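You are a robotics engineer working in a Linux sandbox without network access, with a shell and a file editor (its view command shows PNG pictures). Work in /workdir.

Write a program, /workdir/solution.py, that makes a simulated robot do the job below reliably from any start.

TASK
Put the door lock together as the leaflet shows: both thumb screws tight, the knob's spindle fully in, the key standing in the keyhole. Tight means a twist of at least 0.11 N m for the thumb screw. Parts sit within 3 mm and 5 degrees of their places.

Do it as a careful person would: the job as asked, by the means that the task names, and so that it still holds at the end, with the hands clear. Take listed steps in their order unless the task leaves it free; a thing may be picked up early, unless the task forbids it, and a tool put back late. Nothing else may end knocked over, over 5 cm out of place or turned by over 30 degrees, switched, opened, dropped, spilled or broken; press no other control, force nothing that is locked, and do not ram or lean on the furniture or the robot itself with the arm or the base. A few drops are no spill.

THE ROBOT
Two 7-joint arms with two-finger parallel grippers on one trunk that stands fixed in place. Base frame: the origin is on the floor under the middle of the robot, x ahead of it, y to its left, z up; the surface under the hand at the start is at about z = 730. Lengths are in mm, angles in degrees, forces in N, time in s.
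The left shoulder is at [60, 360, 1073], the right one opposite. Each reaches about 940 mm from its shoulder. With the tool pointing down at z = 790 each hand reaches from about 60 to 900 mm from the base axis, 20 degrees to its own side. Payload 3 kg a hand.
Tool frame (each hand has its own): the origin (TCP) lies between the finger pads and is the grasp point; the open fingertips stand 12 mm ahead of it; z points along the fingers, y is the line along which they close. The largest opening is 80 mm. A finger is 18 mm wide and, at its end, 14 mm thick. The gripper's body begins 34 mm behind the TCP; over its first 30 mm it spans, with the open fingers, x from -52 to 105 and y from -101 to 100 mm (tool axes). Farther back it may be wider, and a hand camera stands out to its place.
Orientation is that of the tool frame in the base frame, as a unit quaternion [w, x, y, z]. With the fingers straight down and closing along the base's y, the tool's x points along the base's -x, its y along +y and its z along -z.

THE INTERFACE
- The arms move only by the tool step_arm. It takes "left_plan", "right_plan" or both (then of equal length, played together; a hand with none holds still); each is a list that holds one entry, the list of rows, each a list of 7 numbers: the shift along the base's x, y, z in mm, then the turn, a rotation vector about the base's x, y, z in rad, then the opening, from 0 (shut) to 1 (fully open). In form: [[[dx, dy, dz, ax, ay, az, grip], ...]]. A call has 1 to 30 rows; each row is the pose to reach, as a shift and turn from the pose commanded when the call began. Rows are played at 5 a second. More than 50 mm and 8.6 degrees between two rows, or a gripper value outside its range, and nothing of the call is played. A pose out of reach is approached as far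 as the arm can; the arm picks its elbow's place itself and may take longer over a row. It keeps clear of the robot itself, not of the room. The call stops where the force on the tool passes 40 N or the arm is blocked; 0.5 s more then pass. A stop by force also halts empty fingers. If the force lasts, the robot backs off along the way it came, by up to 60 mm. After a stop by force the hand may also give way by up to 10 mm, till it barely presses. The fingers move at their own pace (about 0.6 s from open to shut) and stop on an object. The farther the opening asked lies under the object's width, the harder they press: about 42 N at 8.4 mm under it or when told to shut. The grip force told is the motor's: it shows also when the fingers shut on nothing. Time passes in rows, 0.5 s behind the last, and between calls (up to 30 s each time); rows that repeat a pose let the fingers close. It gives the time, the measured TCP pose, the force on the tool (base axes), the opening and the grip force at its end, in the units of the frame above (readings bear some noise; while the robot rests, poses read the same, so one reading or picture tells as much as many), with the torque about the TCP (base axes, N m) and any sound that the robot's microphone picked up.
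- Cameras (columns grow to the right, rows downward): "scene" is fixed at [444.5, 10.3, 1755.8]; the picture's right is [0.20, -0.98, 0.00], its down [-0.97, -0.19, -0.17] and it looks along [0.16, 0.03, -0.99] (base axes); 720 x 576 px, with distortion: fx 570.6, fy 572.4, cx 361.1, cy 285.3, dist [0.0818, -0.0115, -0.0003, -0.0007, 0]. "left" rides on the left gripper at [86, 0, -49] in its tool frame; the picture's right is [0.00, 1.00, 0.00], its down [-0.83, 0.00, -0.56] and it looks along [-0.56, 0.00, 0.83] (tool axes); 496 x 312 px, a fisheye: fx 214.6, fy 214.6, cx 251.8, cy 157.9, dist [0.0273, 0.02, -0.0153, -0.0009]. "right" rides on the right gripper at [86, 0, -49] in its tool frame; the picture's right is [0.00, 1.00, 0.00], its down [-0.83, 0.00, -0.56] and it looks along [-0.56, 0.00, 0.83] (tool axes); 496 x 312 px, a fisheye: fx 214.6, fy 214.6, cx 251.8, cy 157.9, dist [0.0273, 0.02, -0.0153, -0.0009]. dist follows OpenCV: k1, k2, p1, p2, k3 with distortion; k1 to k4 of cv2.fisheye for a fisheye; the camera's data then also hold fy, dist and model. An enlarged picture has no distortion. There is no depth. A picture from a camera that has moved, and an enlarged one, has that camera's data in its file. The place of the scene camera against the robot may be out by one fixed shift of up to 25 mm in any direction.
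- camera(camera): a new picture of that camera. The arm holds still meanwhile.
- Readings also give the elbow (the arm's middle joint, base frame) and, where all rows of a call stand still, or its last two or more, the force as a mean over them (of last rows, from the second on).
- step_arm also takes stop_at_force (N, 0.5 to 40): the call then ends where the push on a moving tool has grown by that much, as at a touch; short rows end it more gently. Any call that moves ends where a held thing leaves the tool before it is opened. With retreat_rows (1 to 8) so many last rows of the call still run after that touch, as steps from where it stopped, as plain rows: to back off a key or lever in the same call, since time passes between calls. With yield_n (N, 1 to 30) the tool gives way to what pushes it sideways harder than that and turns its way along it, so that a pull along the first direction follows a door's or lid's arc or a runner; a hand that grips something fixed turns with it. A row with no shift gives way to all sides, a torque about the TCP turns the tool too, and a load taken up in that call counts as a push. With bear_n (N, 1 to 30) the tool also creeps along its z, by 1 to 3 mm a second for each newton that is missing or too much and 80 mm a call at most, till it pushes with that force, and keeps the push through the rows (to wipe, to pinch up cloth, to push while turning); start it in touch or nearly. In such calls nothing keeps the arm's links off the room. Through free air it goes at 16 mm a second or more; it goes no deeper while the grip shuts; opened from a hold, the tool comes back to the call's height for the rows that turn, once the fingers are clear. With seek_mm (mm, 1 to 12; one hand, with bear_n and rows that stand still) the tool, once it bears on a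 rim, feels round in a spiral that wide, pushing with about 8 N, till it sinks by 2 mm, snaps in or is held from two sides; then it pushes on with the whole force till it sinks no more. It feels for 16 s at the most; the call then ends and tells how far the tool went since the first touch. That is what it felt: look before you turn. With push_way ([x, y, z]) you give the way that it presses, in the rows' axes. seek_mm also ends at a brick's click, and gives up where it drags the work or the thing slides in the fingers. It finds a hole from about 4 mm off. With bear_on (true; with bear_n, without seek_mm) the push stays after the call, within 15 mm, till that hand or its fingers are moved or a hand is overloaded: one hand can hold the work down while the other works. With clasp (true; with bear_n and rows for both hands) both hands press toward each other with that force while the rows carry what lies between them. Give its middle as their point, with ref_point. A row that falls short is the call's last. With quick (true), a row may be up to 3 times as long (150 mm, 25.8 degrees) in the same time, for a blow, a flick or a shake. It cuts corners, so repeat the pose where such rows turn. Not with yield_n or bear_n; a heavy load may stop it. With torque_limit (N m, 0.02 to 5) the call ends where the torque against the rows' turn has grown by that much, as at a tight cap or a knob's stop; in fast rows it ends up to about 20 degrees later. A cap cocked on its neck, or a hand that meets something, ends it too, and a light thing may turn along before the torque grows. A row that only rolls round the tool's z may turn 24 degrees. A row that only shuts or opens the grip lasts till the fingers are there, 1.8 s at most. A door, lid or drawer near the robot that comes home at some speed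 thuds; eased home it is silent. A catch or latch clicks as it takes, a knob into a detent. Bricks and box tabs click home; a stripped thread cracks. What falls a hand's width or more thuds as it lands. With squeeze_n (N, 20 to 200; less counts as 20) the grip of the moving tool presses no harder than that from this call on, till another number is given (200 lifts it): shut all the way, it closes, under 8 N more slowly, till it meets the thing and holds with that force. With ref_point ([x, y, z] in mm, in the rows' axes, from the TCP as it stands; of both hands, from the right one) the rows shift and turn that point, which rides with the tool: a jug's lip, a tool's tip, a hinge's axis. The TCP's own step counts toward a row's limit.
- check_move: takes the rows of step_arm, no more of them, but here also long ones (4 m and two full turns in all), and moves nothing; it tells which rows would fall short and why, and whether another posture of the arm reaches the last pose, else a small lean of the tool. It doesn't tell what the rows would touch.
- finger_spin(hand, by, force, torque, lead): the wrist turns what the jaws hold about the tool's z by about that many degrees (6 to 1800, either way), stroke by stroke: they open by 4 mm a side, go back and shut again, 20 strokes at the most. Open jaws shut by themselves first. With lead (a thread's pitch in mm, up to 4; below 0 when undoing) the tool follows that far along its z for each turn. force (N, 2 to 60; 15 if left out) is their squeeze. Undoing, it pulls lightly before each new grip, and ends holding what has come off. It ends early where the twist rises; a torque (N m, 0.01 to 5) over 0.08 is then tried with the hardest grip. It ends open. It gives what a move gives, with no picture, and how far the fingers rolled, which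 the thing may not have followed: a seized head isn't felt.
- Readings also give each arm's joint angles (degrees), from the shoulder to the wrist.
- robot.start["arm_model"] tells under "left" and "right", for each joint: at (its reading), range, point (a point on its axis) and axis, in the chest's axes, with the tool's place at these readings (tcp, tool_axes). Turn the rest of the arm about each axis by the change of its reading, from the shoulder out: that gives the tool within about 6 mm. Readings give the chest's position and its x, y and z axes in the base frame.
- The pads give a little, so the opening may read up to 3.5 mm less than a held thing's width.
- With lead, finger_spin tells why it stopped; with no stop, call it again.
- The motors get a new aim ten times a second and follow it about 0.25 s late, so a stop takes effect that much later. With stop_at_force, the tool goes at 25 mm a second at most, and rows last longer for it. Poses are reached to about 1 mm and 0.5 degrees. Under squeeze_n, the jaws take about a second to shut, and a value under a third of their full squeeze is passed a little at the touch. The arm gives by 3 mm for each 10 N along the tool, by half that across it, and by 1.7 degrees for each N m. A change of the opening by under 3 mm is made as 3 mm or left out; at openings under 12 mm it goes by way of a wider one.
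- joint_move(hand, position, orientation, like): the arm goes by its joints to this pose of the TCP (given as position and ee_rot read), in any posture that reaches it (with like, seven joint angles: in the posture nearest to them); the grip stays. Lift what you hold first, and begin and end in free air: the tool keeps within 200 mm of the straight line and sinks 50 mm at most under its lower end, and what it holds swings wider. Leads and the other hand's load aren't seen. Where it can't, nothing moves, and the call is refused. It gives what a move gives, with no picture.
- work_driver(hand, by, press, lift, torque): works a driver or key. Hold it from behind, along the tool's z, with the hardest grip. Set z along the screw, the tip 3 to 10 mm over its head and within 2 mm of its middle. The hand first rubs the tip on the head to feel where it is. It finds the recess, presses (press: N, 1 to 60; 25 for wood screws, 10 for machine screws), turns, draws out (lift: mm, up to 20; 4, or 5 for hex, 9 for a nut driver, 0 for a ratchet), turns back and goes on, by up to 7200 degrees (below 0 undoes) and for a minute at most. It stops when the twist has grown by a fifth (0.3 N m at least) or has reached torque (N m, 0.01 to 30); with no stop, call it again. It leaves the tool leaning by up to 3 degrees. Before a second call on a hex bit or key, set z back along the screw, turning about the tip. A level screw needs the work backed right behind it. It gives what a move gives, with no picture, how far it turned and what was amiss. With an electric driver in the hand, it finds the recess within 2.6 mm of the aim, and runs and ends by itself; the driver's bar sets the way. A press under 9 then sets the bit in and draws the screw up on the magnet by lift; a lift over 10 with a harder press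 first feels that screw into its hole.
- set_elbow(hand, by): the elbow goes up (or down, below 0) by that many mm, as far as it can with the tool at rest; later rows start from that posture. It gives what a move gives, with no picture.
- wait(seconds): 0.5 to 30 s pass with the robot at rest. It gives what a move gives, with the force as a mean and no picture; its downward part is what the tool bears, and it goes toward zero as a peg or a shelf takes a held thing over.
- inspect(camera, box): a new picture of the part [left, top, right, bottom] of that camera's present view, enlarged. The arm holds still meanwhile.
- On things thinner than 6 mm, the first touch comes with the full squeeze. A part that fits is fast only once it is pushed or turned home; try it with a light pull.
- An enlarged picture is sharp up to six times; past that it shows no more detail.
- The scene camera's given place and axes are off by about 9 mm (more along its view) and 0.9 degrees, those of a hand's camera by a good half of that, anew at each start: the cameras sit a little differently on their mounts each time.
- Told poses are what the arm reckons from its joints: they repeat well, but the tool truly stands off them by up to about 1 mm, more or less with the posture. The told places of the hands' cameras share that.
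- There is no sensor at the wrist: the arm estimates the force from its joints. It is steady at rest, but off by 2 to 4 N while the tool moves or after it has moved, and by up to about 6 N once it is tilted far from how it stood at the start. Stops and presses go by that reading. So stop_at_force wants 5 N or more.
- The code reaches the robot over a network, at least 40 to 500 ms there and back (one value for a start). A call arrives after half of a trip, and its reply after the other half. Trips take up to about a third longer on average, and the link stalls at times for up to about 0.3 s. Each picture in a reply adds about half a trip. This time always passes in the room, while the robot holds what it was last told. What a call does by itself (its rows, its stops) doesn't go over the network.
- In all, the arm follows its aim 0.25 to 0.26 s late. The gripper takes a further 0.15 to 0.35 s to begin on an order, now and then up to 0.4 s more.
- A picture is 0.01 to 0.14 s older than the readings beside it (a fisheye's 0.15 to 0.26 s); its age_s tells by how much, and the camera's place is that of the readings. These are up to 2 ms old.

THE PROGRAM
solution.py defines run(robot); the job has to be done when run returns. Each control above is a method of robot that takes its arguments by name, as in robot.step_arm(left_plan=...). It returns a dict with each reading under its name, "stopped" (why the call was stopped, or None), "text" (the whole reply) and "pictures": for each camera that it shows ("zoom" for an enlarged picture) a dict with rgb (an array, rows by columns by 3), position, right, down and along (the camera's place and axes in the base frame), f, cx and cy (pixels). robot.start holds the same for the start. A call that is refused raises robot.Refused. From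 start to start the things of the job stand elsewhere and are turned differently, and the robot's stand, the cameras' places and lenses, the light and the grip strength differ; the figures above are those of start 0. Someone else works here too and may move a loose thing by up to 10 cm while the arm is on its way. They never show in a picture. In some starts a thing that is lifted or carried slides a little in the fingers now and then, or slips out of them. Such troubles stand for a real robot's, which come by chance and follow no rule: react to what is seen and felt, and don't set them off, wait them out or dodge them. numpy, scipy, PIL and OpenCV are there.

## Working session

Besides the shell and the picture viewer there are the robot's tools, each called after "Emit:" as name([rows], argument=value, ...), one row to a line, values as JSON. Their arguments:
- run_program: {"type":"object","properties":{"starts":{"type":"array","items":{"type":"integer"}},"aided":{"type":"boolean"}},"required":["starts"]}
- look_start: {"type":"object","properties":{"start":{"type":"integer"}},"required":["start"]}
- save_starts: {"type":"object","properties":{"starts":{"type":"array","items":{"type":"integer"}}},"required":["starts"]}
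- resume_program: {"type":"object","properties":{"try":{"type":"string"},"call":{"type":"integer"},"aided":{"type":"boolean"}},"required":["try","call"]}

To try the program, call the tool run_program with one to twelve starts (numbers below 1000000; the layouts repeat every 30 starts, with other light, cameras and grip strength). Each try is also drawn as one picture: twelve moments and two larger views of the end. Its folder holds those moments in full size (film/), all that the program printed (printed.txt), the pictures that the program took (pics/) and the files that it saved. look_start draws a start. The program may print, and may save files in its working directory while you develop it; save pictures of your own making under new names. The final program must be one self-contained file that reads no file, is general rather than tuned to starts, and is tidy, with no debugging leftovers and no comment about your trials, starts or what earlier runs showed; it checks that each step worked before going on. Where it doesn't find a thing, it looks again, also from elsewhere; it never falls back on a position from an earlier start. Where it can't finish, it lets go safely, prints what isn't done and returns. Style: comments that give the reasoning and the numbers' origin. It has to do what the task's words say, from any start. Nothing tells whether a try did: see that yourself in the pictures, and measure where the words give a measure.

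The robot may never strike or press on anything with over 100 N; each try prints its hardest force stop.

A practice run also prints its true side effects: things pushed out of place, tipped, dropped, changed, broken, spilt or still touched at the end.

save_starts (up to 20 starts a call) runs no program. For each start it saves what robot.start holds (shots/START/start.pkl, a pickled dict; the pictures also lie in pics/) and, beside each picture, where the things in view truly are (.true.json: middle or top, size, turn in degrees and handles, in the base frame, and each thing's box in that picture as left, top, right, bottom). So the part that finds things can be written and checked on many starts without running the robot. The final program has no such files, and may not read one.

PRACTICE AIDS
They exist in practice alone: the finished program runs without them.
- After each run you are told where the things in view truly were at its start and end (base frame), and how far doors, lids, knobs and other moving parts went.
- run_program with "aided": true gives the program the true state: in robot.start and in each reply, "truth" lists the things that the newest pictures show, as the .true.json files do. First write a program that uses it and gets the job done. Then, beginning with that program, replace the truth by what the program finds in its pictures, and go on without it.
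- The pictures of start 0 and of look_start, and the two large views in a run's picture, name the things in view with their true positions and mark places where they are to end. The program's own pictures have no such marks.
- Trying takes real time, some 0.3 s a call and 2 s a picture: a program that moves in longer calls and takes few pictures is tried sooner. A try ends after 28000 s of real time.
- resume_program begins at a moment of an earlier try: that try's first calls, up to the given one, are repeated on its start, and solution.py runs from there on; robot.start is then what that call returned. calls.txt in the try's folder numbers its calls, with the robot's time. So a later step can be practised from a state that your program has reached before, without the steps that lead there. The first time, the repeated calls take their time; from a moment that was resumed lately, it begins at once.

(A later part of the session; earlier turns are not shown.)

```bash
cd /workdir && cat dev/p1_geom.py dev/p3_models.py
```

```text
import copy
import itertools
import math

import cv2
import numpy as np
from numpy.lib.stride_tricks import sliding_window_view
from scipy.ndimage import distance_transform_edt
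from scipy.optimize import least_squares
from scipy.spatial import ConvexHull
from scipy.spatial.distance import cdist
from scipy.spatial.transform import Rotation

# ----------------------------------------------------------------------------
# Rigid poses: 4 x 4 matrices, lengths in mm, angles in degrees.
# ----------------------------------------------------------------------------


def pose(x=0.0, y=0.0, z=0.0, yaw=0.0, pitch=0.0, roll=0.0):
    T = np.eye(4)
    T[:3, :3] = Rotation.from_euler("ZYX", [yaw, pitch, roll], degrees=True).as_matrix()
    T[:3, 3] = x, y, z
    return T


def nudge(v):
    """The pose of a shift v[:3] and a rotation vector v[3:]."""
    T = np.eye(4)
    T[:3, :3] = cv2.Rodrigues(np.radians(np.asarray(v[3:], float)))[0]
    T[:3, 3] = v[:3]
    return T


def twist(T):
    """The inverse of nudge."""
    return np.r_[T[:3, 3], Rotation.from_matrix(T[:3, :3]).as_rotvec(degrees=True)]


def inv(T):
    out = np.eye(4)
    out[:3, :3] = T[:3, :3].T
    out[:3, 3] = -T[:3, :3].T @ T[:3, 3]
    return out


def apply(T, points):
    return np.asarray(points, float) @ T[:3, :3].T + T[:3, 3]


def norm(v):
    return float(np.linalg.norm(v))


def wrap(angle, period=360.0):
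    return (angle + period / 2) % period - period / 2


def yaw_of(T):
    return math.degrees(math.atan2(T[1, 0] - T[0, 1], T[0, 0] + T[1, 1]))


def gap(A, B, points):
    """How far the points of a thing move at most between poses A and B."""
    return float(np.linalg.norm(apply(A, points) - apply(B, points), axis=1).max())


def tilt_of(T):
    return math.degrees(math.acos(min(1.0, max(-1.0, T[2, 2]))))


# ----------------------------------------------------------------------------
# Solids with flat faces. A solid is a list of faces, a face a list of loops.
# ----------------------------------------------------------------------------


def circle(r, x=0.0, y=0.0, n=20):
    a = np.arange(n) * 2 * np.pi / n
    return np.c_[x + r * np.cos(a), y + r * np.sin(a)]


def rect(x0, x1, y0, y1):
    return np.array([[x0, y0], [x1, y0], [x1, y1], [x0, y1]], float)


def walls(rings):
    return [[np.array([a[i - 1], a[i], b[i], b[i - 1]])] for a, b in zip(rings, rings[1:]) for i in range(len(a))]


def loft(levels, holes=()):
    """The solid through (outline, z) levels from below; holes are given the same way."""
    faces, bottom, top = [], [], []
    for k, stack in enumerate([levels, *holes]):
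        rings = [np.c_[np.asarray(line, float), np.full(len(line), z)] for line, z in stack]
        counterclockwise = cv2.contourArea(np.float32(rings[0][:, :2]), True) > 0
        if counterclockwise != (k == 0):
            rings = [ring[::-1] for ring in rings]
        faces += walls(rings)
        bottom.append(rings[0][::-1])
        top.append(rings[-1])
    return faces + [bottom, top]


def prism(outline, z0, z1, *holes):
    return loft([(outline, z0), (outline, z1)], [[(h, z0), (h, z1)] for h in holes])


def box(x0, x1, y0, y1, z0, z1):
    return prism(rect(x0, x1, y0, y1), z0, z1)


def lathe(profile, x=0.0, y=0.0, bore=0.0, n=20):
    """The solid of revolution of (radius, z) points, with a bore of that radius."""
    hole = [[(circle(bore, x, y, n), profile[i][1]) for i in (0, -1)]] if bore else []
    return loft([(circle(r, x, y, n), z) for r, z in profile], hole)


def wire(path, r):
    """A round wire along a path that is nowhere upright."""
    path = np.array(path, float)
    rings = []
    for point, run in zip(path, np.gradient(path, axis=0)):
        side = np.cross(run, [0, 0, 1])
        rings.append(point + circle(r, n=12) @ [side / norm(side), np.cross(run, side) / norm(run) / norm(side)])
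    return walls(rings) + [[rings[0][::-1]], [rings[-1]]]


def placed(T, solid):
    return [[apply(T, loop) for loop in face] for face in solid]


class Shape:
    """Solids joined into one thing, sorted by their look: brass, grey (iron, steel, paper) or wood."""

    def __init__(self, brass=(), grey=(), wood=()):
        self.faces, sides, owner, normals, edges, pairs = [], [], [], [], [], []
        for look, solid in [(k, solid) for k, group in enumerate((brass, grey, wood)) for solid in group]:
            unpaired = {}
            for face in solid:
                number = len(normals)
                self.faces.append((face, look))
                area = np.cross(face[0], np.roll(face[0], -1, 0)).sum(0)
                normals.append(area / (norm(area) + 1e-12))
                for loop in face:
                    for a, b in zip(loop, np.roll(loop, -1, 0)):
                        sides.append((a, b))
                        owner.append(number)
                        other = unpaired.pop((b.tobytes(), a.tobytes()), None)
                        if other is None:
                            unpaired[a.tobytes(), b.tobytes()] = number
                        else:
                            edges.append((a, b))
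                            pairs.append((other, number))
        self.sides, self.owner = np.array(sides), np.array(owner)
        self.normals, self.edges, self.pairs = np.array(normals), np.array(edges), np.array(pairs)
        first = np.unique(self.owner, return_index=True)[1]
        self.offsets = (self.sides[first, 0] * self.normals).sum(1)
        # Facets of round faces meet at 30 degrees or less and draw no line.
        self.sharp = (self.normals[self.pairs[:, 0]] * self.normals[self.pairs[:, 1]]).sum(1) < 0.82
        self.points = np.unique(self.sides[:, 0].round(2), axis=0)
        self.middle = (self.points.min(0) + self.points.max(0)) / 2
        self.radius = float(np.linalg.norm(self.points - self.middle, axis=1).max())

    def relief(self, T, cell, border=8):
        """This shape at T from above: the first cell's number, and each cell's height and look (-1: none)."""
        ends = apply(T, self.points)[:, :2]
        first = np.floor((ends.min(0) - border) / cell).astype(int)
        size = np.ceil((ends.max(0) + border) / cell).astype(int) - first + 1
        heights, looks = np.full(size[::-1], -1e3, np.float32), np.full(size[::-1], -1, np.int8)
        for (face, look), normal in zip(self.faces, self.normals @ T[:3, :3].T):
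            if normal[2] > 0.02:
                loops = [apply(T, loop) for loop in face]
                cells = [loop[:, :2] / cell - first for loop in loops]
                low, high = np.floor(cells[0].min(0)).astype(int), np.ceil(cells[0].max(0)).astype(int) + 1
                mask = np.zeros((high - low)[::-1], np.uint8)
                cv2.fillPoly(mask, [np.int32(np.rint((c - low) * 16)) for c in cells], 1, shift=4)
                x, y = ((np.arange(low[k], high[k]) + first[k]) * cell for k in (0, 1))
                z = (normal @ loops[0][0] - normal[0] * x - normal[1] * y[:, None]) / normal[2]
                z = np.clip(z, loops[0][:, 2].min(), loops[0][:, 2].max())
                window = np.s_[low[1]:high[1], low[0]:high[0]]
                above = (mask > 0) & (z > heights[window])
                heights[window][above], looks[window][above] = z[above], look
        return first, heights, looks

    def resting(self, up):
        """The pose in which this shape stands on z = 0 with that direction of its own pointing up."""
        T = nudge(np.r_[0, 0, 0, Rotation.align_vectors([[0, 0, 1]], [up])[0].as_rotvec(degrees=True)])
        return pose(z=-apply(T, self.points)[:, 2].min()) @ T

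    def facing(self, eye):
        return self.normals @ eye > self.offsets

    def hides(self, eye, points):
        """Which of the points lie behind this shape, seen from eye (all in its own frame)."""
        hidden = np.zeros(len(points), bool)
        keep = self.facing(eye)[self.owner]
        if not len(points) or not keep.any():
            return hidden
        faces, first = np.unique(self.owner[keep], return_index=True)
        rays = points - eye
        # Crossing counts in a picture plane that is square to the line of sight.
        along = (self.middle - eye) / norm(self.middle - eye)
        right = np.cross(along, [0.36, 0.48, 0.8])
        axes = np.array([right, np.cross(along, right), along]).T
        ends, seen = (self.sides[keep] - eye) @ axes, rays @ axes
        ends = np.float32(ends[..., :2] / np.maximum(ends[..., 2:], 1.0))
        near = np.flatnonzero(seen[:, 2] > 1.0)
        uv = np.float32(seen[near, :2] / seen[near, 2:])
        inside = ((uv > ends.min((0, 1))) & (uv < ends.max((0, 1)))).all(1)
        near, uv = near[inside], uv[inside]
        if not len(near):
            return hidden
        (u0, v0), (u1, v1), u, v = ends[:, 0].T, ends[:, 1].T, uv[:, :1], uv[:, 1:]
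        crosses = ((v0 > v) != (v1 > v)) & (((u1 - u0) * (v - v0) > (u - u0) * (v1 - v0)) == (v1 > v0))
        covered = np.logical_xor.reduceat(crosses, first, axis=1)
        behind = points[near] @ self.normals[faces].T < self.offsets[faces] - 0.15
        hidden[near] = (covered & behind).any(1)
        return hidden

    def outline(self, eye, step):
        """Edge numbers and places along them, every step mm on the lines that eye would see."""
        front = self.facing(eye)[self.pairs]
        drawn = np.flatnonzero((front[:, 0] != front[:, 1]) | (self.sharp & front.any(1)))
        run = self.edges[drawn, 1] - self.edges[drawn, 0]
        sight = self.edges[drawn].mean(1) - eye
        length = np.linalg.norm(np.cross(run, sight), axis=1) / np.linalg.norm(sight, axis=1)
        total = np.cumsum(length)
        marks = np.arange(step / 2, total[-1], step)
        k = np.searchsorted(total, marks)
        return drawn[k], np.clip(1 - (total[k] - marks) / length[k], 0.02, 0.98)

    def at(self, edge, t):
        """Points and directions for what outline gave."""
        run = self.edges[edge, 1] - self.edges[edge, 0]
        return self.edges[edge, 0] + run * t[:, None], run / np.linalg.norm(run, axis=1, keepdims=True)
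# ----------------------------------------------------------------------------
# The lock's parts, as measured in close pictures (to about 0.1 mm). Each has
# its origin on its underside and its axes along the case's when it is in place.
# ----------------------------------------------------------------------------

FLOOR, RIM = 2.7, 20.5  # top of the case's floor and of its walls
PIVOT, SPRING_PIN, HUB, KEYHOLE = (-18, -13), (12, 12), (-36.05, 15.05), (8, -33)
BOSSES = (60.1, 10.55), (-60.1, -37.05)
GUIDE_PINS = (-8, 16.6), (-15, 34.5), (-15, 47.7), (-33.5, 31.6), (-58.7, 41.1)


def stadium(r, x, y0, y1):
    a = np.linspace(0, np.pi, 9)
    return np.r_[np.c_[x + r * np.cos(a), y1 + r * np.sin(a)], np.c_[x - r * np.cos(a), y0 - r * np.sin(a)]]


def keyhole(x, y):
    a = np.linspace(-2.55, 2.55, 13)
    return np.r_[np.c_[x - 3.8 * np.sin(a), y + 3.8 * np.cos(a)], [(x - 2.1, y - 13.2), (x + 2.1, y - 13.2)]]


CASE = Shape(grey=[
    prism([(76, -55), (76, -27.7), (73.2, -27.7), (73.2, -52.2), (-73.2, -52.2), (-73.2, 52.2), (73.2, 52.2),
           (73.2, 45.8), (76, 45.8), (76, 55), (-76, 55), (-76, -55)], 0, RIM),
    box(73.2, 76, 1.7, 22.4, 0, RIM), box(-74, 76, -53, 53, 0, FLOOR),
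    *(lathe([(5.5, FLOOR), (5.5, 20.35)], *at, bore=2.5) for at in BOSSES),
    *(lathe([(2.6, FLOOR), (2.6, 21.25), (1.6, 24.25)], *at, n=14) for at in (PIVOT, SPRING_PIN)),
    *(lathe([(2, FLOOR), (2, 10.8), (1, 13.8)], *at, n=14) for at in GUIDE_PINS),
    lathe([(11.8, FLOOR), (11.8, 6.15)], *HUB, bore=9.55, n=24),
    lathe([(5.35, FLOOR), (5.35, 5.75)], *KEYHOLE, bore=3.7)])

DEAD_BOLT = Shape(
    brass=[box(22.2, 60, -13.7, 13.7, 0, 14.8), box(38, 44.1, -18, -13.7, 0, 11.9)],
    grey=[prism(rect(-58, 22.2, -10, 10), 0, 2.85, rect(-49.4, -32, -3.3, 3.3)),
          lathe([(2.4, 2.85), (2.4, 11.55), (1.4, 14.55)], n=14)])

LEVER = Shape(brass=[prism(
    [(-6.9, 5.9), (30.3, 10.9), (60, 10.9), (60, -10.9), (36, -10.9), (24, -4.9), (12.2, -7.4), (-6.9, -4.9)],
    0, 2.85, circle(3.2, n=16),
    [(42.5, -3.35), (50.5, -3.35), (50.5, -6.6), (55.25, -6.6), (55.25, 6.6), (50.5, 6.6), (50.5, 3.35), (42.5, 3.35)])])

LATCH_BOLT = Shape(
    brass=[placed(pose(roll=90), prism([(0, 0), (36.2, 0), (36.2, 2.3), (25.1, 14.4), (0, 14.4)], -11, 11)),
           box(14.9, 19.8, -14.9, -11, 0, 11.5)],
    grey=[prism([(-108, 10.9), (-108, -6.7), (-101.3, -6.7), (-101.3, 3.3), (0, 3.3), (0, 10.9)], 0, 8.6)])

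FOLLOWER = Shape(brass=[
    prism(circle(8.9, n=24), 0, 16.7, rect(-4.67, 4.67, -4.67, 4.67)),
    placed(pose(yaw=23.2), prism(np.r_[stadium(2.5, 0, 0, 18.3)[:9], [(-2.5, 7.9), (2.5, 7.9)]], 4.25, 10))])

SPRING = Shape(grey=[
    wire([(5.2 * math.cos(a), 5.2 * math.sin(a), 0.8 + 0.4 * a) for a in np.linspace(0, 10 * math.pi, 66)], 1),
    wire([(-1.75, -5, 1), (-23.75, 1.2, 1)], 1), wire([(4.75, 3, 1), (37.2, 15.8, 1)], 1)])

COVER = Shape(
    brass=[prism(rect(-73, 73, -51.9, 51.9), 3, 3.05, rect(-72.25, 72.25, -51.15, 51.15)),
           lathe([(16.1, 3), (16.1, 3.7), (13, 5.27), (12.6, 5.3), (12.6, 11.4), (11.6, 13.8)], *HUB, bore=6.4, n=24),
           prism(stadium(7.5, 8, -43, -32.1), 3, 3.25, keyhole(*KEYHOLE))],
    grey=[prism(rect(-75.8, 75.8, -54.8, 54.8), 0, 3, *(circle(3.25, *at, 14) for at in (PIVOT, SPRING_PIN)),
                *(circle(3, *at, 14) for at in BOSSES))])

SCREW = Shape(brass=[lathe([(1.5, 0), (2.25, 1), (2.25, 9)], n=14), lathe([(5.6, 9), (8.05, 11), (8.05, 18.55), (7.07, 20)])])

SQUARE = np.array([(4, -3.2), (4, 3.2), (3.2, 4), (-3.2, 4), (-4, 3.2), (-4, -3.2), (-3.2, -4), (3.2, -4)])
KNOB = Shape(
    brass=[lathe([(11, 27.9), (11, 30.9), (8.9, 32.9), (8.9, 41.9), (18.3, 46.4), (22.7, 53.4), (23, 58.5),
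                  (21, 64.8), (15, 70.4), (7, 73), (2, 73.6)], n=24)],
    grey=[loft([(0.8 * SQUARE, 0), (SQUARE, 0.8), (SQUARE, 27.9)])])

KEY = Shape(grey=[
    lathe([(2.3, 0), (2.97, 0.7), (2.97, 40.9), (4.7, 42.9), (2.97, 44.95), (2.97, 50)], n=14),
    box(-1.36, 1.36, -11.95, -2.5, 5, 14.75),
    placed(pose(z=61.8, pitch=90), prism(circle(13.25), -2, 2, circle(8.2)))])

# What else stands on the table.
LEVER_HOLDER = Shape(wood=[box(-85, 85, -45, 45, 0, 8), *(box(x - 4, x + 4, -33, 30, 8, 20) for x in (-55, 0, 55))])
COVER_HOLDER = Shape(wood=[box(-60, 60, -40, 40, 0, 6), *(box(x - 4, x + 4, -35, 35, 6, 18) for x in (-45, 45))])
SCREW_HOLDER = Shape(wood=[prism(rect(-100, 100, -30, 30), 0, 36, circle(6.5, 75), keyhole(15, 0))])
# Kept free about the case: the palm swings 105 mm around each screw that it turns.
WORKPLACE = Shape(grey=[lathe([(112, 0), (112, 9)], *at) for at in (*BOSSES, (0, 0))])
SOMETHING = Shape(grey=[lathe([(45, 0), (45, 25)])])  # felt, but not seen
LEAFLET = Shape(grey=[placed(pose(roll=90), prism([(0, 0), (193, 0), (96, 265)], -210, 210))])
```

```bash
cd /workdir && cat dev/p5_plan.py
```

```text
# ----------------------------------------------------------------------------
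# Planning: where the hand has room, and how each part can be taken.
# ----------------------------------------------------------------------------


class Grasp:
    """A tool pose in the part's frame, the width that it closes on, and how much it is disliked."""

    def __init__(self, T, width, cost=0.0):
        self.T, self.width, self.cost, self.leans = T, width, cost, tilt_of(T) < 175


# Leaning gains reach. Over a table, the plug limits it to about 42 degrees, the camera to 27 the other way.
LEANS = 0, 15, 30, 42, -15, -27


def pinches(spots, headings, leans=LEANS):
    """Grasps at spots (x, y, height of the fingertips, width, cost) for headings (degrees, cost)."""
    grasps = []
    for (x, y, tips, width, cost), (heading, extra), lean in itertools.product(spots, headings, leans):
        pad = hand_at((0, 0, 0), heading, lean) @ pose(z=-5)
        height = tips + TIP * math.cos(math.radians(lean)) + 9 * abs(math.sin(math.radians(lean)))
        grasps.append(Grasp(hand_at((x + pad[0, 3], y + pad[1, 3], height), heading, lean), width,
                            cost + extra + (lean != 0) * 3 + abs(lean) / 10))
    return grasps


class Kind:
    """A sort of thing. keys are the points that have to meet their places when it goes in,
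    drops the heights over its seat at which it may be let go, turns the yaws that leave it the same.
    axis is where the upright cylinder stands by which it is held: the pads' grooves pull that straight.
    spans are the stretches that can lie between the pads when it has fallen over: (from, to, width,
    the axis along which they close, or None for any way across). lies tells, for a thing that cannot
    stand on the table, which of its directions may point up there."""

    def __init__(self, name, shape, grasps=(), keys=((0, 0, 0),), drops=(0,), turns=(0,), axis=None, spans=(), lies=None):
        self.name, self.shape, self.keys, self.drops, self.turns = name, shape, np.array(keys, float), drops, turns
        self.axis, self.spans, self.lies = axis, spans, lies
        self.grasps = sorted(grasps, key=lambda grasp: grasp.cost)
        count = np.int32(np.linalg.norm(shape.edges[:, 1] - shape.edges[:, 0], axis=1) / 4) + 2
        skin = np.vstack([np.linspace(a, b, n) for (a, b), n in zip(shape.edges, count)])
        self.skin = skin[np.unique(np.rint(skin / 2), axis=0, return_index=True)[1]]

    def goes_in_by(self, grasp):
        if self.name == "knob":  # the camera has to see the spindle's end: past the dome, and not edge on
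            eye = apply(grasp.T, MOUNT[:3, 3])
            return 0.4 * eye[2] < norm(eye[:2]) < 2.2 * eye[2]
        return not (grasp.leans and self.axis)


ALONG = (0, 0), (180, 1)  # closing across a long part, best with the camera over its tail
ACROSS = (90, 0), (-90, 0)
AROUND = [(heading, 0) for heading in range(0, 360, 15)]
KINDS = {kind.name: kind for kind in [
    Kind("case", CASE, pinches([(x, y, 7, 2.8, abs(x) / 20) for x in (0, 20, -20) for y in (-53.6, 53.6)],
                               [(0, 0), (180, 0)]), keys=CASE.points[::40]),
    # In the case only the bolts' noses can be reached; their heads serve for setting them elsewhere.
    Kind("dead bolt", DEAD_BOLT, pinches([(58.5, 0, 2, 27.4, 0), (60, 0, 2, 27.4, 1), (27, 0, 4.5, 27.4, 2),
                                          (-15, 0, 1.2, 20, 9)], ALONG) + pinches([(41.1, 0, 4.5, 37.8, 6)], ACROSS),
         keys=[(-46, 0, 0), (46, 0, 0)],
         spans=[((23, 0, 7.4), (59, 0, 7.4), 27.4, 1), ((24, 0, 7.4), (58, 0, 7.4), 14.8, 2)]),
    Kind("lever", LEVER, pinches([(47, 0, -1.2, 21.8, 0), (52, 0, -1.2, 21.8, 1), (47, 0, 0.9, 21.8, 6)], ALONG),
         keys=[(0, 0, 0), (46, 0, 0)], drops=(0.5, 2.5), spans=[((37, 0, 1.4), (59, 0, 1.4), 21.8, 1)]),
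    Kind("latch bolt", LATCH_BOLT, pinches([(34.5, 0, 1.5, 22, 0), (36, 0, 1.5, 22, 2), (4, 0, 2, 22, 2),
                                            (-40, 7.1, 1.5, 7.6, 5)], ALONG), keys=[(-67, 7, 0), (22, 0, 0)],
         spans=[((1, 0, 6), (30, 0, 6), 22, 1), ((1, 0, 7.2), (24, 0, 7.2), 14.4, 2),
                ((-40, 7.1, 4.3), (-5, 7.1, 4.3), 7.6, 1), ((-40, 7.1, 4.3), (-5, 7.1, 4.3), 8.6, 2)]),
    Kind("follower", FOLLOWER, pinches([(0, 0, 5, 17.8, 0), (0, 0, 9.8, 17.8, 1), (0, 0, 12.3, 17.8, 2)], AROUND),
         keys=[(0, -3, 0), (0, 3, 0)], drops=(0, 1.5), axis=(0, 0), spans=[((0, 0, 0.5), (0, 0, 16.2), 17.8, None)]),
    # The coil has 16 facets, and twists till two face the pads. That shows best if a leg points at the camera
    # or away from it. On its pin, only its top turn stands over the levers.
    Kind("spring", SPRING, pinches([(0, 0, 5, 12.3, 0), (0, 0, 9.5, 12.3, 1), (0, 0, 12.2, 12.3, 4)],
                                   [(heading, abs(wrap(heading - 10, 180)) / 30) for heading in np.arange(0, 360, 22.5)]),
         keys=[(-4, 0, 0), (4, 0, 0)], drops=(0.5, 3, 4.5), axis=(0, 0), spans=[((0, 0, 1), (0, 0, 13), 12.3, None)]),
    # The rose is 39 mm from the cover's middle; closing along that line (at 67 degrees) bears the weight best.
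    Kind("cover", COVER, pinches([(*HUB, 6.3, 25.2, 0)], [(67 + turn + off, off ** 2 / 100 + extra) for turn, extra in ((180, 0), (0, 1))
                                                          for off in range(-40, 41, 10)]),
         keys=[(*at, 0) for at in (*BOSSES, PIVOT, SPRING_PIN)], axis=HUB),
    Kind("thumb screw", SCREW, pinches([(0, 0, 11, 16.1, 0)], AROUND, [0]), drops=(0, 1.5, 3), turns=range(0, 360, 30),
         axis=(0, 0), spans=[((0, 0, 11), (0, 0, 18.5), 16.1, None)], lies=np.c_[circle(0.87), np.full(20, 0.5)]),
    Kind("knob", KNOB, [Grasp(hand_at((0, 0, 57), heading, lean) @ pose(z=-3.3), 46.2, (lean != 0) * 3 + abs(lean) / 10)
                        for heading, _ in AROUND for lean in (0, 15, 30, 42, -15, -25, -32, -40)],
         keys=[(-2, 0, 0), (2, 0, 0)], turns=range(0, 360, 90), spans=[((0, 0, 53), (0, 0, 60), 46.2, None)]),
    Kind("key", KEY, pinches([(0, 0, 52.5, 4, 0)], ACROSS), keys=[(0, 0, 0), (0, -8, 5)], drops=(0, 2, 4, 8),
         spans=[((0, 0, 22), (0, 0, 34), 6, None)], lies=[(1, 0, 0), (-1, 0, 0)]),
    Kind("lever holder", LEVER_HOLDER), Kind("cover holder", COVER_HOLDER), Kind("screw holder", SCREW_HOLDER),
    Kind("leaflet", LEAFLET), Kind("workplace", WORKPLACE), Kind("something", SOMETHING)]}
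LOOSE = "dead bolt", "latch bolt", "follower", "spring", "cover", "knob"  # parts that may be set aside
ROUND, ALL_TURNS = ("follower", "spring"), range(0, 360, 60)  # parts whose yaw only their arm or legs tell


def offers_bow(grasp):
    """Whether a hand that has the key by its shank leaves room for the other at the bow:
    it has to come from a flat side, and not from above, with its camera toward the tip."""
    return grasp.T[2, 0] < -0.8 and grasp.T[2, 2] > -0.15 and abs(grasp.T[0, 2]) > 0.8


class Thing:
    def __init__(self, name, T):
        self.name, self.kind, self.shape, self.T = name, KINDS[name], KINDS[name].shape, T
        self.seat = None  # its pose in the case's frame, once it is in
        self.cell = 0.5 if self.shape.radius < 100 else 2.0
        self.mapped, self.first, self.maps = None, None, {}

    @property
    def middle(self):
        return apply(self.T, self.shape.middle)

    @property
    def points(self):
        return apply(self.T, self.kind.skin)

    def depth(self, points, margin):
        """How far the points would have to rise to pass over this thing grown sideways by margin."""
        if self.mapped is not self.T and (self.mapped is None or gap(self.mapped, self.T, self.kind.skin) > 0.2):
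            self.first, heights, _ = self.shape.relief(self.T, self.cell, border=22)
            self.mapped, self.maps = self.T, {0: heights}
        if margin not in self.maps:
            disc = cv2.getStructuringElement(cv2.MORPH_ELLIPSE, (2 * math.ceil(margin / self.cell) + 1,) * 2)
            self.maps[margin] = cv2.dilate(self.maps[0], disc)
        heights = self.maps[margin]
        i, j = (np.rint(points[:, :2] / self.cell).astype(int) - self.first).T
        over = (i >= 0) & (j >= 0) & (i < heights.shape[1]) & (j < heights.shape[0])
        return (heights[j[over], i[over]] - points[over, 2]).max(initial=-1e3)


class Move:
    """One arm takes a thing by a grasp, opened to opening, and lets go of it at goal (drop mm above it)."""

    def __init__(self, cost, arm, grasp, opening, goal=None, drop=0):
        self.cost, self.arm, self.grasp, self.opening, self.goal, self.drop = cost, arm, grasp, opening, goal, drop


class Bench:
    """The table and what is known to be on it."""

    def __init__(self, arms, table):
        self.arms, self.table, self.things = arms, table, []
        self.outline = None  # of the table top
        self.reserved = None  # room in which nothing is to be set down
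        self.unrest, self.dice = 0, np.random.default_rng(1)

    def whim(self):
        """A random cost, so that a way which has failed twice is not chosen again and again."""
        return self.unrest * self.dice.random()

    def all(self, name):
        return [thing for thing in self.things if thing.name == name]

    def near(self, points, within, skip=()):
        low, high = points[:, :2].min(0), points[:, :2].max(0)
        return [thing for thing in self.things if thing not in skip and
                norm(thing.middle[:2] - np.clip(thing.middle[:2], low, high)) < thing.shape.radius + within]

    def depth(self, points, margin, skip=()):
        """How far the points would have to rise to clear the table and, by margin, all things but skip."""
        return max([self.table - points[:, 2].min()] +
                   [thing.depth(points, margin) for thing in self.near(points, margin, skip)])

    def inset(self, points):
        """How far the points lie inside the table's edge."""
        hull = cv2.convexHull(np.float32(points[:, :2]))[:, 0]
        return min(cv2.pointPolygonTest(self.outline, (float(x), float(y)), True) for x, y in hull)

    def room(self, T, width, skip, gaps):
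        """(cost, opening) for a hand that comes straight down to T around skip, or None if there is no room.
        gaps are the spaces beside each pad to try; tight ones go with small margins and cost more."""
        if tilt_of(T) < 94:
            return None
        body = apply(T, HAND_POINTS)
        for cost, side, margin in zip((0, 1.5, 4), gaps, (4, 2, 1)):
            if (self.depth(apply(T, finger_points(width + 2 * side)), margin, skip) < -0.75
                    and self.depth(body, 2 + 3 * margin, skip) < -1 - margin):
                return cost, width + 2 * side
        return None

    @staticmethod
    def strain(arm, T):
        """The cost of working near the end of the reach (infinite beyond it)."""
        spare = min(arm.spare(T), arm.spare(raised(T, 40)))
        return max(0.0, 15 - spare) / 2 if spare > 1 else math.inf

    def usable(self, thing):
        """The grasps whose fingers meet the thing, as it lies, at the meant faces only."""
        return [grasp for grasp in thing.kind.grasps if tilt_of(thing.T @ grasp.T) >= 130 and thing.depth(
            apply(thing.T @ grasp.T, np.r_[finger_points(grasp.width + 2.6), HAND_POINTS]), 0) < 0]

    def improvised(self, thing):
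        """Grasps for a thing that lies anyhow: from above around one of its spans, as deep as the fingers get."""
        grasps, axes = [], thing.T[:3, :3]
        for a, b, width, across in thing.kind.spans:
            span, length = apply(thing.T, np.linspace(a, b, 20)), norm(np.subtract(b, a))
            level = np.cross(axes[:, 2], [0, 0, 1])
            lines = ([axes[:, across]] if across else [level / norm(level)] if norm(level) > 0.3
                     else circle(1, n=12)[:6] @ axes[:, :2].T)
            lines = [sign * line for line in lines for sign in (1, -1) if abs(line[2]) < 0.4]
            for (x, y, z), lean, shift in itertools.product(lines, LEANS, range(-12, 13, 4)):
                T = (pose(*span.mean(0), math.degrees(math.atan2(-x, y)), 0, math.degrees(math.asin(z)))
                     @ pose(shift, pitch=180 + lean) @ pose(z=-3))
                fingers, body = apply(T, np.r_[finger_points(width + 2.6), finger_points(width + 4)]), apply(T, HAND_POINTS)
                T = raised(T, max(0, thing.depth(np.r_[fingers, body], 0) + 0.3,
                                  self.depth(fingers, 1, [thing]) + 0.8, self.depth(body, 5, [thing]) + 2.1))
                # The pads reach from -6 to 12 mm, and have to pass a round thing's axis by 2 mm.
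                aside, _, ahead = apply(inv(T), span).T
                held = length * np.mean((np.abs(aside) < 9) & (ahead > -6) & (ahead < (12.5 if across else 10)))
                if held > 3.5:
                    grasps.append(Grasp(inv(thing.T) @ T, width, 4 + abs(lean) / 20 + 8 * max(0, 1 - held / min(length, 12))))
        return grasps

    def takes(self, thing):
        """Ways to take a thing where it lies, the best first."""
        moves = []
        for grasps in (self.usable, self.improvised):
            for grasp in grasps(thing):
                strains = [math.inf if arm.load else self.strain(arm, thing.T @ grasp.T) for arm in self.arms]
                room = min(strains) < math.inf and self.room(thing.T @ grasp.T, grasp.width, [thing], (4.5, 3, 2))
                if room:
                    moves += [Move(grasp.cost + room[0] + strain + self.whim(), arm, grasp, room[1])
                              for arm, strain in zip(self.arms, strains) if strain < math.inf]
            if moves and tilt_of(thing.T) < 8:
                break
        return sorted(moves, key=lambda move: move.cost)

    def release(self, arm, thing, grasp, goal, drops, gone=()):
        """(cost, drop) of letting go of thing at goal, or None."""
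        options = []
        for drop in drops:
            T = raised(goal, drop) @ grasp.T
            strain = self.strain(arm, T)
            room = strain < math.inf and self.room(T, grasp.width, [thing, *gone], (1.5, 1.2, 1))
            if room:
                options.append((strain + room[0] + 0.6 * drop, drop))
        return min(options, default=None)

    def cheapest(self, thing, takes, goals, drops, gone=()):
        """The best Move that ends at one of the goals, or None."""
        best = None
        for take in takes:
            for goal in goals:
                if best and take.cost >= best.cost:
                    return best
                release = self.release(take.arm, thing, take.grasp, goal, drops, gone)
                if release and (not best or take.cost + release[0] < best.cost):
                    best = Move(take.cost + release[0], take.arm, take.grasp, take.opening, goal, release[1])
        return best

    def free_places(self, thing, rest, around):
        """Poses of thing, lying as rest says, with 12 mm of bare table about it; those near around first."""
        lying = pose(*-apply(rest, thing.shape.middle)[:2]) @ rest
        low, high = self.outline.reshape(-1, 2).min(0), self.outline.reshape(-1, 2).max(0)
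        spots = np.mgrid[low[0]:high[0]:30, low[1]:high[1]:30].reshape(2, -1).T
        for x, y in spots[np.argsort(np.linalg.norm(spots - around[:2], axis=1))]:
            centre = np.array([[x, y, self.table + 1]])
            if self.inset(centre) > 25 and self.depth(centre, 20, [thing]) < 0 and min(
                    norm((centre[0] - arm.shoulder)[:2]) for arm in self.arms) < 830:
                for yaw in range(0, 360, 45):
                    T = pose(x, y, self.table, yaw) @ lying
                    points = apply(raised(T, 1), thing.kind.skin)
                    shadow = points * [1, 1, 0] + [0, 0, self.table + 1]
                    if (self.inset(points) > 15 and self.depth(shadow, 12, [thing]) < 0
                            and not self.covers(thing, T) and not (self.reserved and self.reserved.depth(shadow, 0) > 0)):
                        yield T

    def covers(self, thing, T, others=None):
        """Whether the outline of thing at T goes around the middle of another."""
        hull = cv2.convexHull(np.float32(apply(T, thing.kind.skin)[:, :2]))
        return any(cv2.pointPolygonTest(hull, tuple(map(float, other.middle[:2])), False) > 0
                   for other in others or self.things if other is not thing)

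    def detour(self, thing, takes, around, onward=lambda T: 0, rest=np.eye(4)):
        """The best Move to a free place on the table. onward(T) tells the cost of going on from there."""
        best, found = None, 0
        for T in itertools.islice(self.free_places(thing, rest, around), 400):
            later = onward(T) + norm(T[:2, 3] - around[:2]) / 100 + self.whim()
            if later < (best.cost if best else math.inf):
                move = self.cheapest(thing, takes[:16], [T], (0.5, 2.5))
                if move and (not best or move.cost + later < best.cost):
                    best, move.cost = move, move.cost + later
            found += best is not None
            if found > 40:
                break
        return best

    def clearing(self, thing):
        """A spot near by that has free table all around it and lies well within an arm's reach."""
        spots = np.mgrid[500:900:20, -500:500:20].reshape(2, -1).T
        free = cdist(spots, np.vstack([other.points[::3, :2] for other in self.things if other is not thing])).min(1)
        free = np.minimum(free, [1.5 * self.inset(spot[None]) for spot in spots])
        far = cdist(spots, [arm.shoulder[:2] for arm in self.arms]).min(1)
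        cost = np.maximum(130 - free, 0) + np.maximum(far - 620, 0) / 2 + np.linalg.norm(spots - thing.middle[:2], axis=1) / 15
        return spots[cost.argmin()]

    def righting(self, thing, takes, ups=None):
        """The Move that turns a thing as far toward its proper lie (one of ups pointing up) as the hand's room
        over the table allows. Let go there, it tips the rest of the way, or into a lie that is nearer to it."""
        ups = next(np.array(given) for given in (ups, thing.kind.lies, [(0, 0, 1)]) if given is not None)
        lean, roll = np.radians(np.mgrid[-60:85:3, -60:61:4].reshape(2, -1))
        skyward = np.c_[np.sin(lean) * np.cos(roll), np.sin(roll), -np.cos(lean) * np.cos(roll)]  # in the tool frame
        body, options = (HAND_POINTS @ skyward.T).min(0), []
        for take in takes:
            lowest = (apply(inv(take.grasp.T), thing.shape.points) @ skyward.T).min(0)
            fingers = (finger_points(take.grasp.width + 3)[::2] @ skyward.T).min(0)
            own = skyward @ take.grasp.T[:3, :3].T
            miss = np.degrees(np.arccos(np.clip((own @ ups.T).max(1), -1, 1))) + 4 * skyward[:, 2]
            miss[(fingers < lowest) | (body < lowest + 3) | (skyward[:, 2] > -0.1)] = np.inf
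            options.append((miss.min() + take.cost, take, own[miss.argmin()]))
        around = self.clearing(thing)
        moves = (self.detour(thing, [take], around, rest=thing.shape.resting(up))
                 for _, take, up in sorted(options, key=lambda option: option[0])[:6])
        return next((move for move in moves if move), None)

    def route(self, thing, seats):
        """(move, whether it ends at one of the seats): the way there, or else to a place for a better hold."""
        kind, takes = thing.kind, self.takes(thing)
        if kind.lies is not None:
            direct = self.cheapest(thing, takes, seats, kind.drops)
            offer = next((take for take in takes if thing.name == "key" and offers_bow(take.grasp)), None)
            return direct or offer or self.righting(thing, takes), bool(direct)
        grasps = [grasp for grasp in kind.grasps if kind.goes_in_by(grasp)]
        direct = self.cheapest(thing, [take for take in takes if kind.goes_in_by(take.grasp)], seats, kind.drops)
        if direct and direct.cost < 9:
            return direct, True
        endings = []
        for grasp, arm in itertools.product(grasps, self.arms):
            ending = len(endings) < 24 and self.cheapest(thing, [Move(grasp.cost, arm, grasp, 0)], seats, thing.kind.drops)
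            endings += [ending] if ending else []
        endings.sort(key=lambda ending: ending.cost)

        def onward(T):
            least = math.inf
            for ending in endings:
                cost = ending.cost + self.strain(ending.arm, T @ ending.grasp.T)
                room = cost < least and self.room(T @ ending.grasp.T, ending.grasp.width, [thing], (4.5, 3, 2))
                least = min(least, cost + room[0]) if room else least
            return least

        if not endings or not takes:
            return direct, True
        detour = tilt_of(thing.T) < 80 and self.detour(thing, takes, (thing.middle + seats[0][:3, 3]) / 2, onward)
        if direct and not (detour and detour.cost - takes[0].cost + 5 < direct.cost):
            return direct, True
        return detour or self.righting(thing, takes), False

    def workplace(self, case):
        """(pose, loose things in the way) for the case: in both arms' reach, with room for the hand about it."""
        floor = cloud(12, (-80, 104, -59, 66, 1), (-80, 104, -59, 66, 1.1))  # the case, and fingers at the noses
        grips = np.array([(*at, 30) for at in (*BOSSES, HUB, KEYHOLE, (87, -13), (87, 34))])
        others = [thing for thing in self.things if thing is not case and thing.seat is None]
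        # The palm passes 48 mm over the table and reaches 116 mm from the TCP.
        tall = [(thing, thing.points[thing.points[:, 2] > self.table + 48][::3, :2]) for thing in others]
        places = [case.T] + [pose(x, y, self.table, yaw) for x in range(540, 740, 12)
                             for y in range(-180, 181, 15) for yaw in range(0, 360, 30)]
        ranked = []
        for T in places:
            spare = min(798 - np.linalg.norm(apply(T, grips)[:, :2] - arm.shoulder[:2], axis=1).max() for arm in self.arms)
            if spare > 0:
                ranked.append((max(0, 30 - spare) / 3 + (T is not case.T) * (4 + norm(T[:2, 3] - case.T[:2, 3]) / 100), T))
        best, takes = (math.inf, None, []), self.takes(case)[:10]
        for cost, T in sorted(ranked, key=lambda entry: entry[0]):
            if cost >= best[0]:
                break
            cost += max(0, 20 - self.inset(apply(T, floor[:, :] * [0.95, 0.9, 1]))) ** 2 / 20
            apart = {thing: cdist(apply(T, grips)[:, :2], top).min(1) for thing, top in tall if len(top)}
            cramped = {thing: max(0, 135 - d.min()) / 4 if d[:2].min() > 112 else math.inf for thing, d in apart.items()}
            cost += sum(value for thing, value in cramped.items() if thing.name != "knob")
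            if cost < best[0]:
                blocking = [thing for thing in self.near(apply(T, floor), 10, [case])
                            if thing in others and thing.depth(apply(T, floor), 8) > 0]
                blocking += [thing for thing, value in cramped.items() if thing.name == "knob" and value > 3]
                cost += sum(8 if thing.name in LOOSE else math.inf for thing in set(blocking))
                if cost < best[0] and (T is case.T or self.cheapest(case, takes, [T], [0], blocking)):
                    best = cost, T, list(dict.fromkeys(blocking))
        return best[1:]
```

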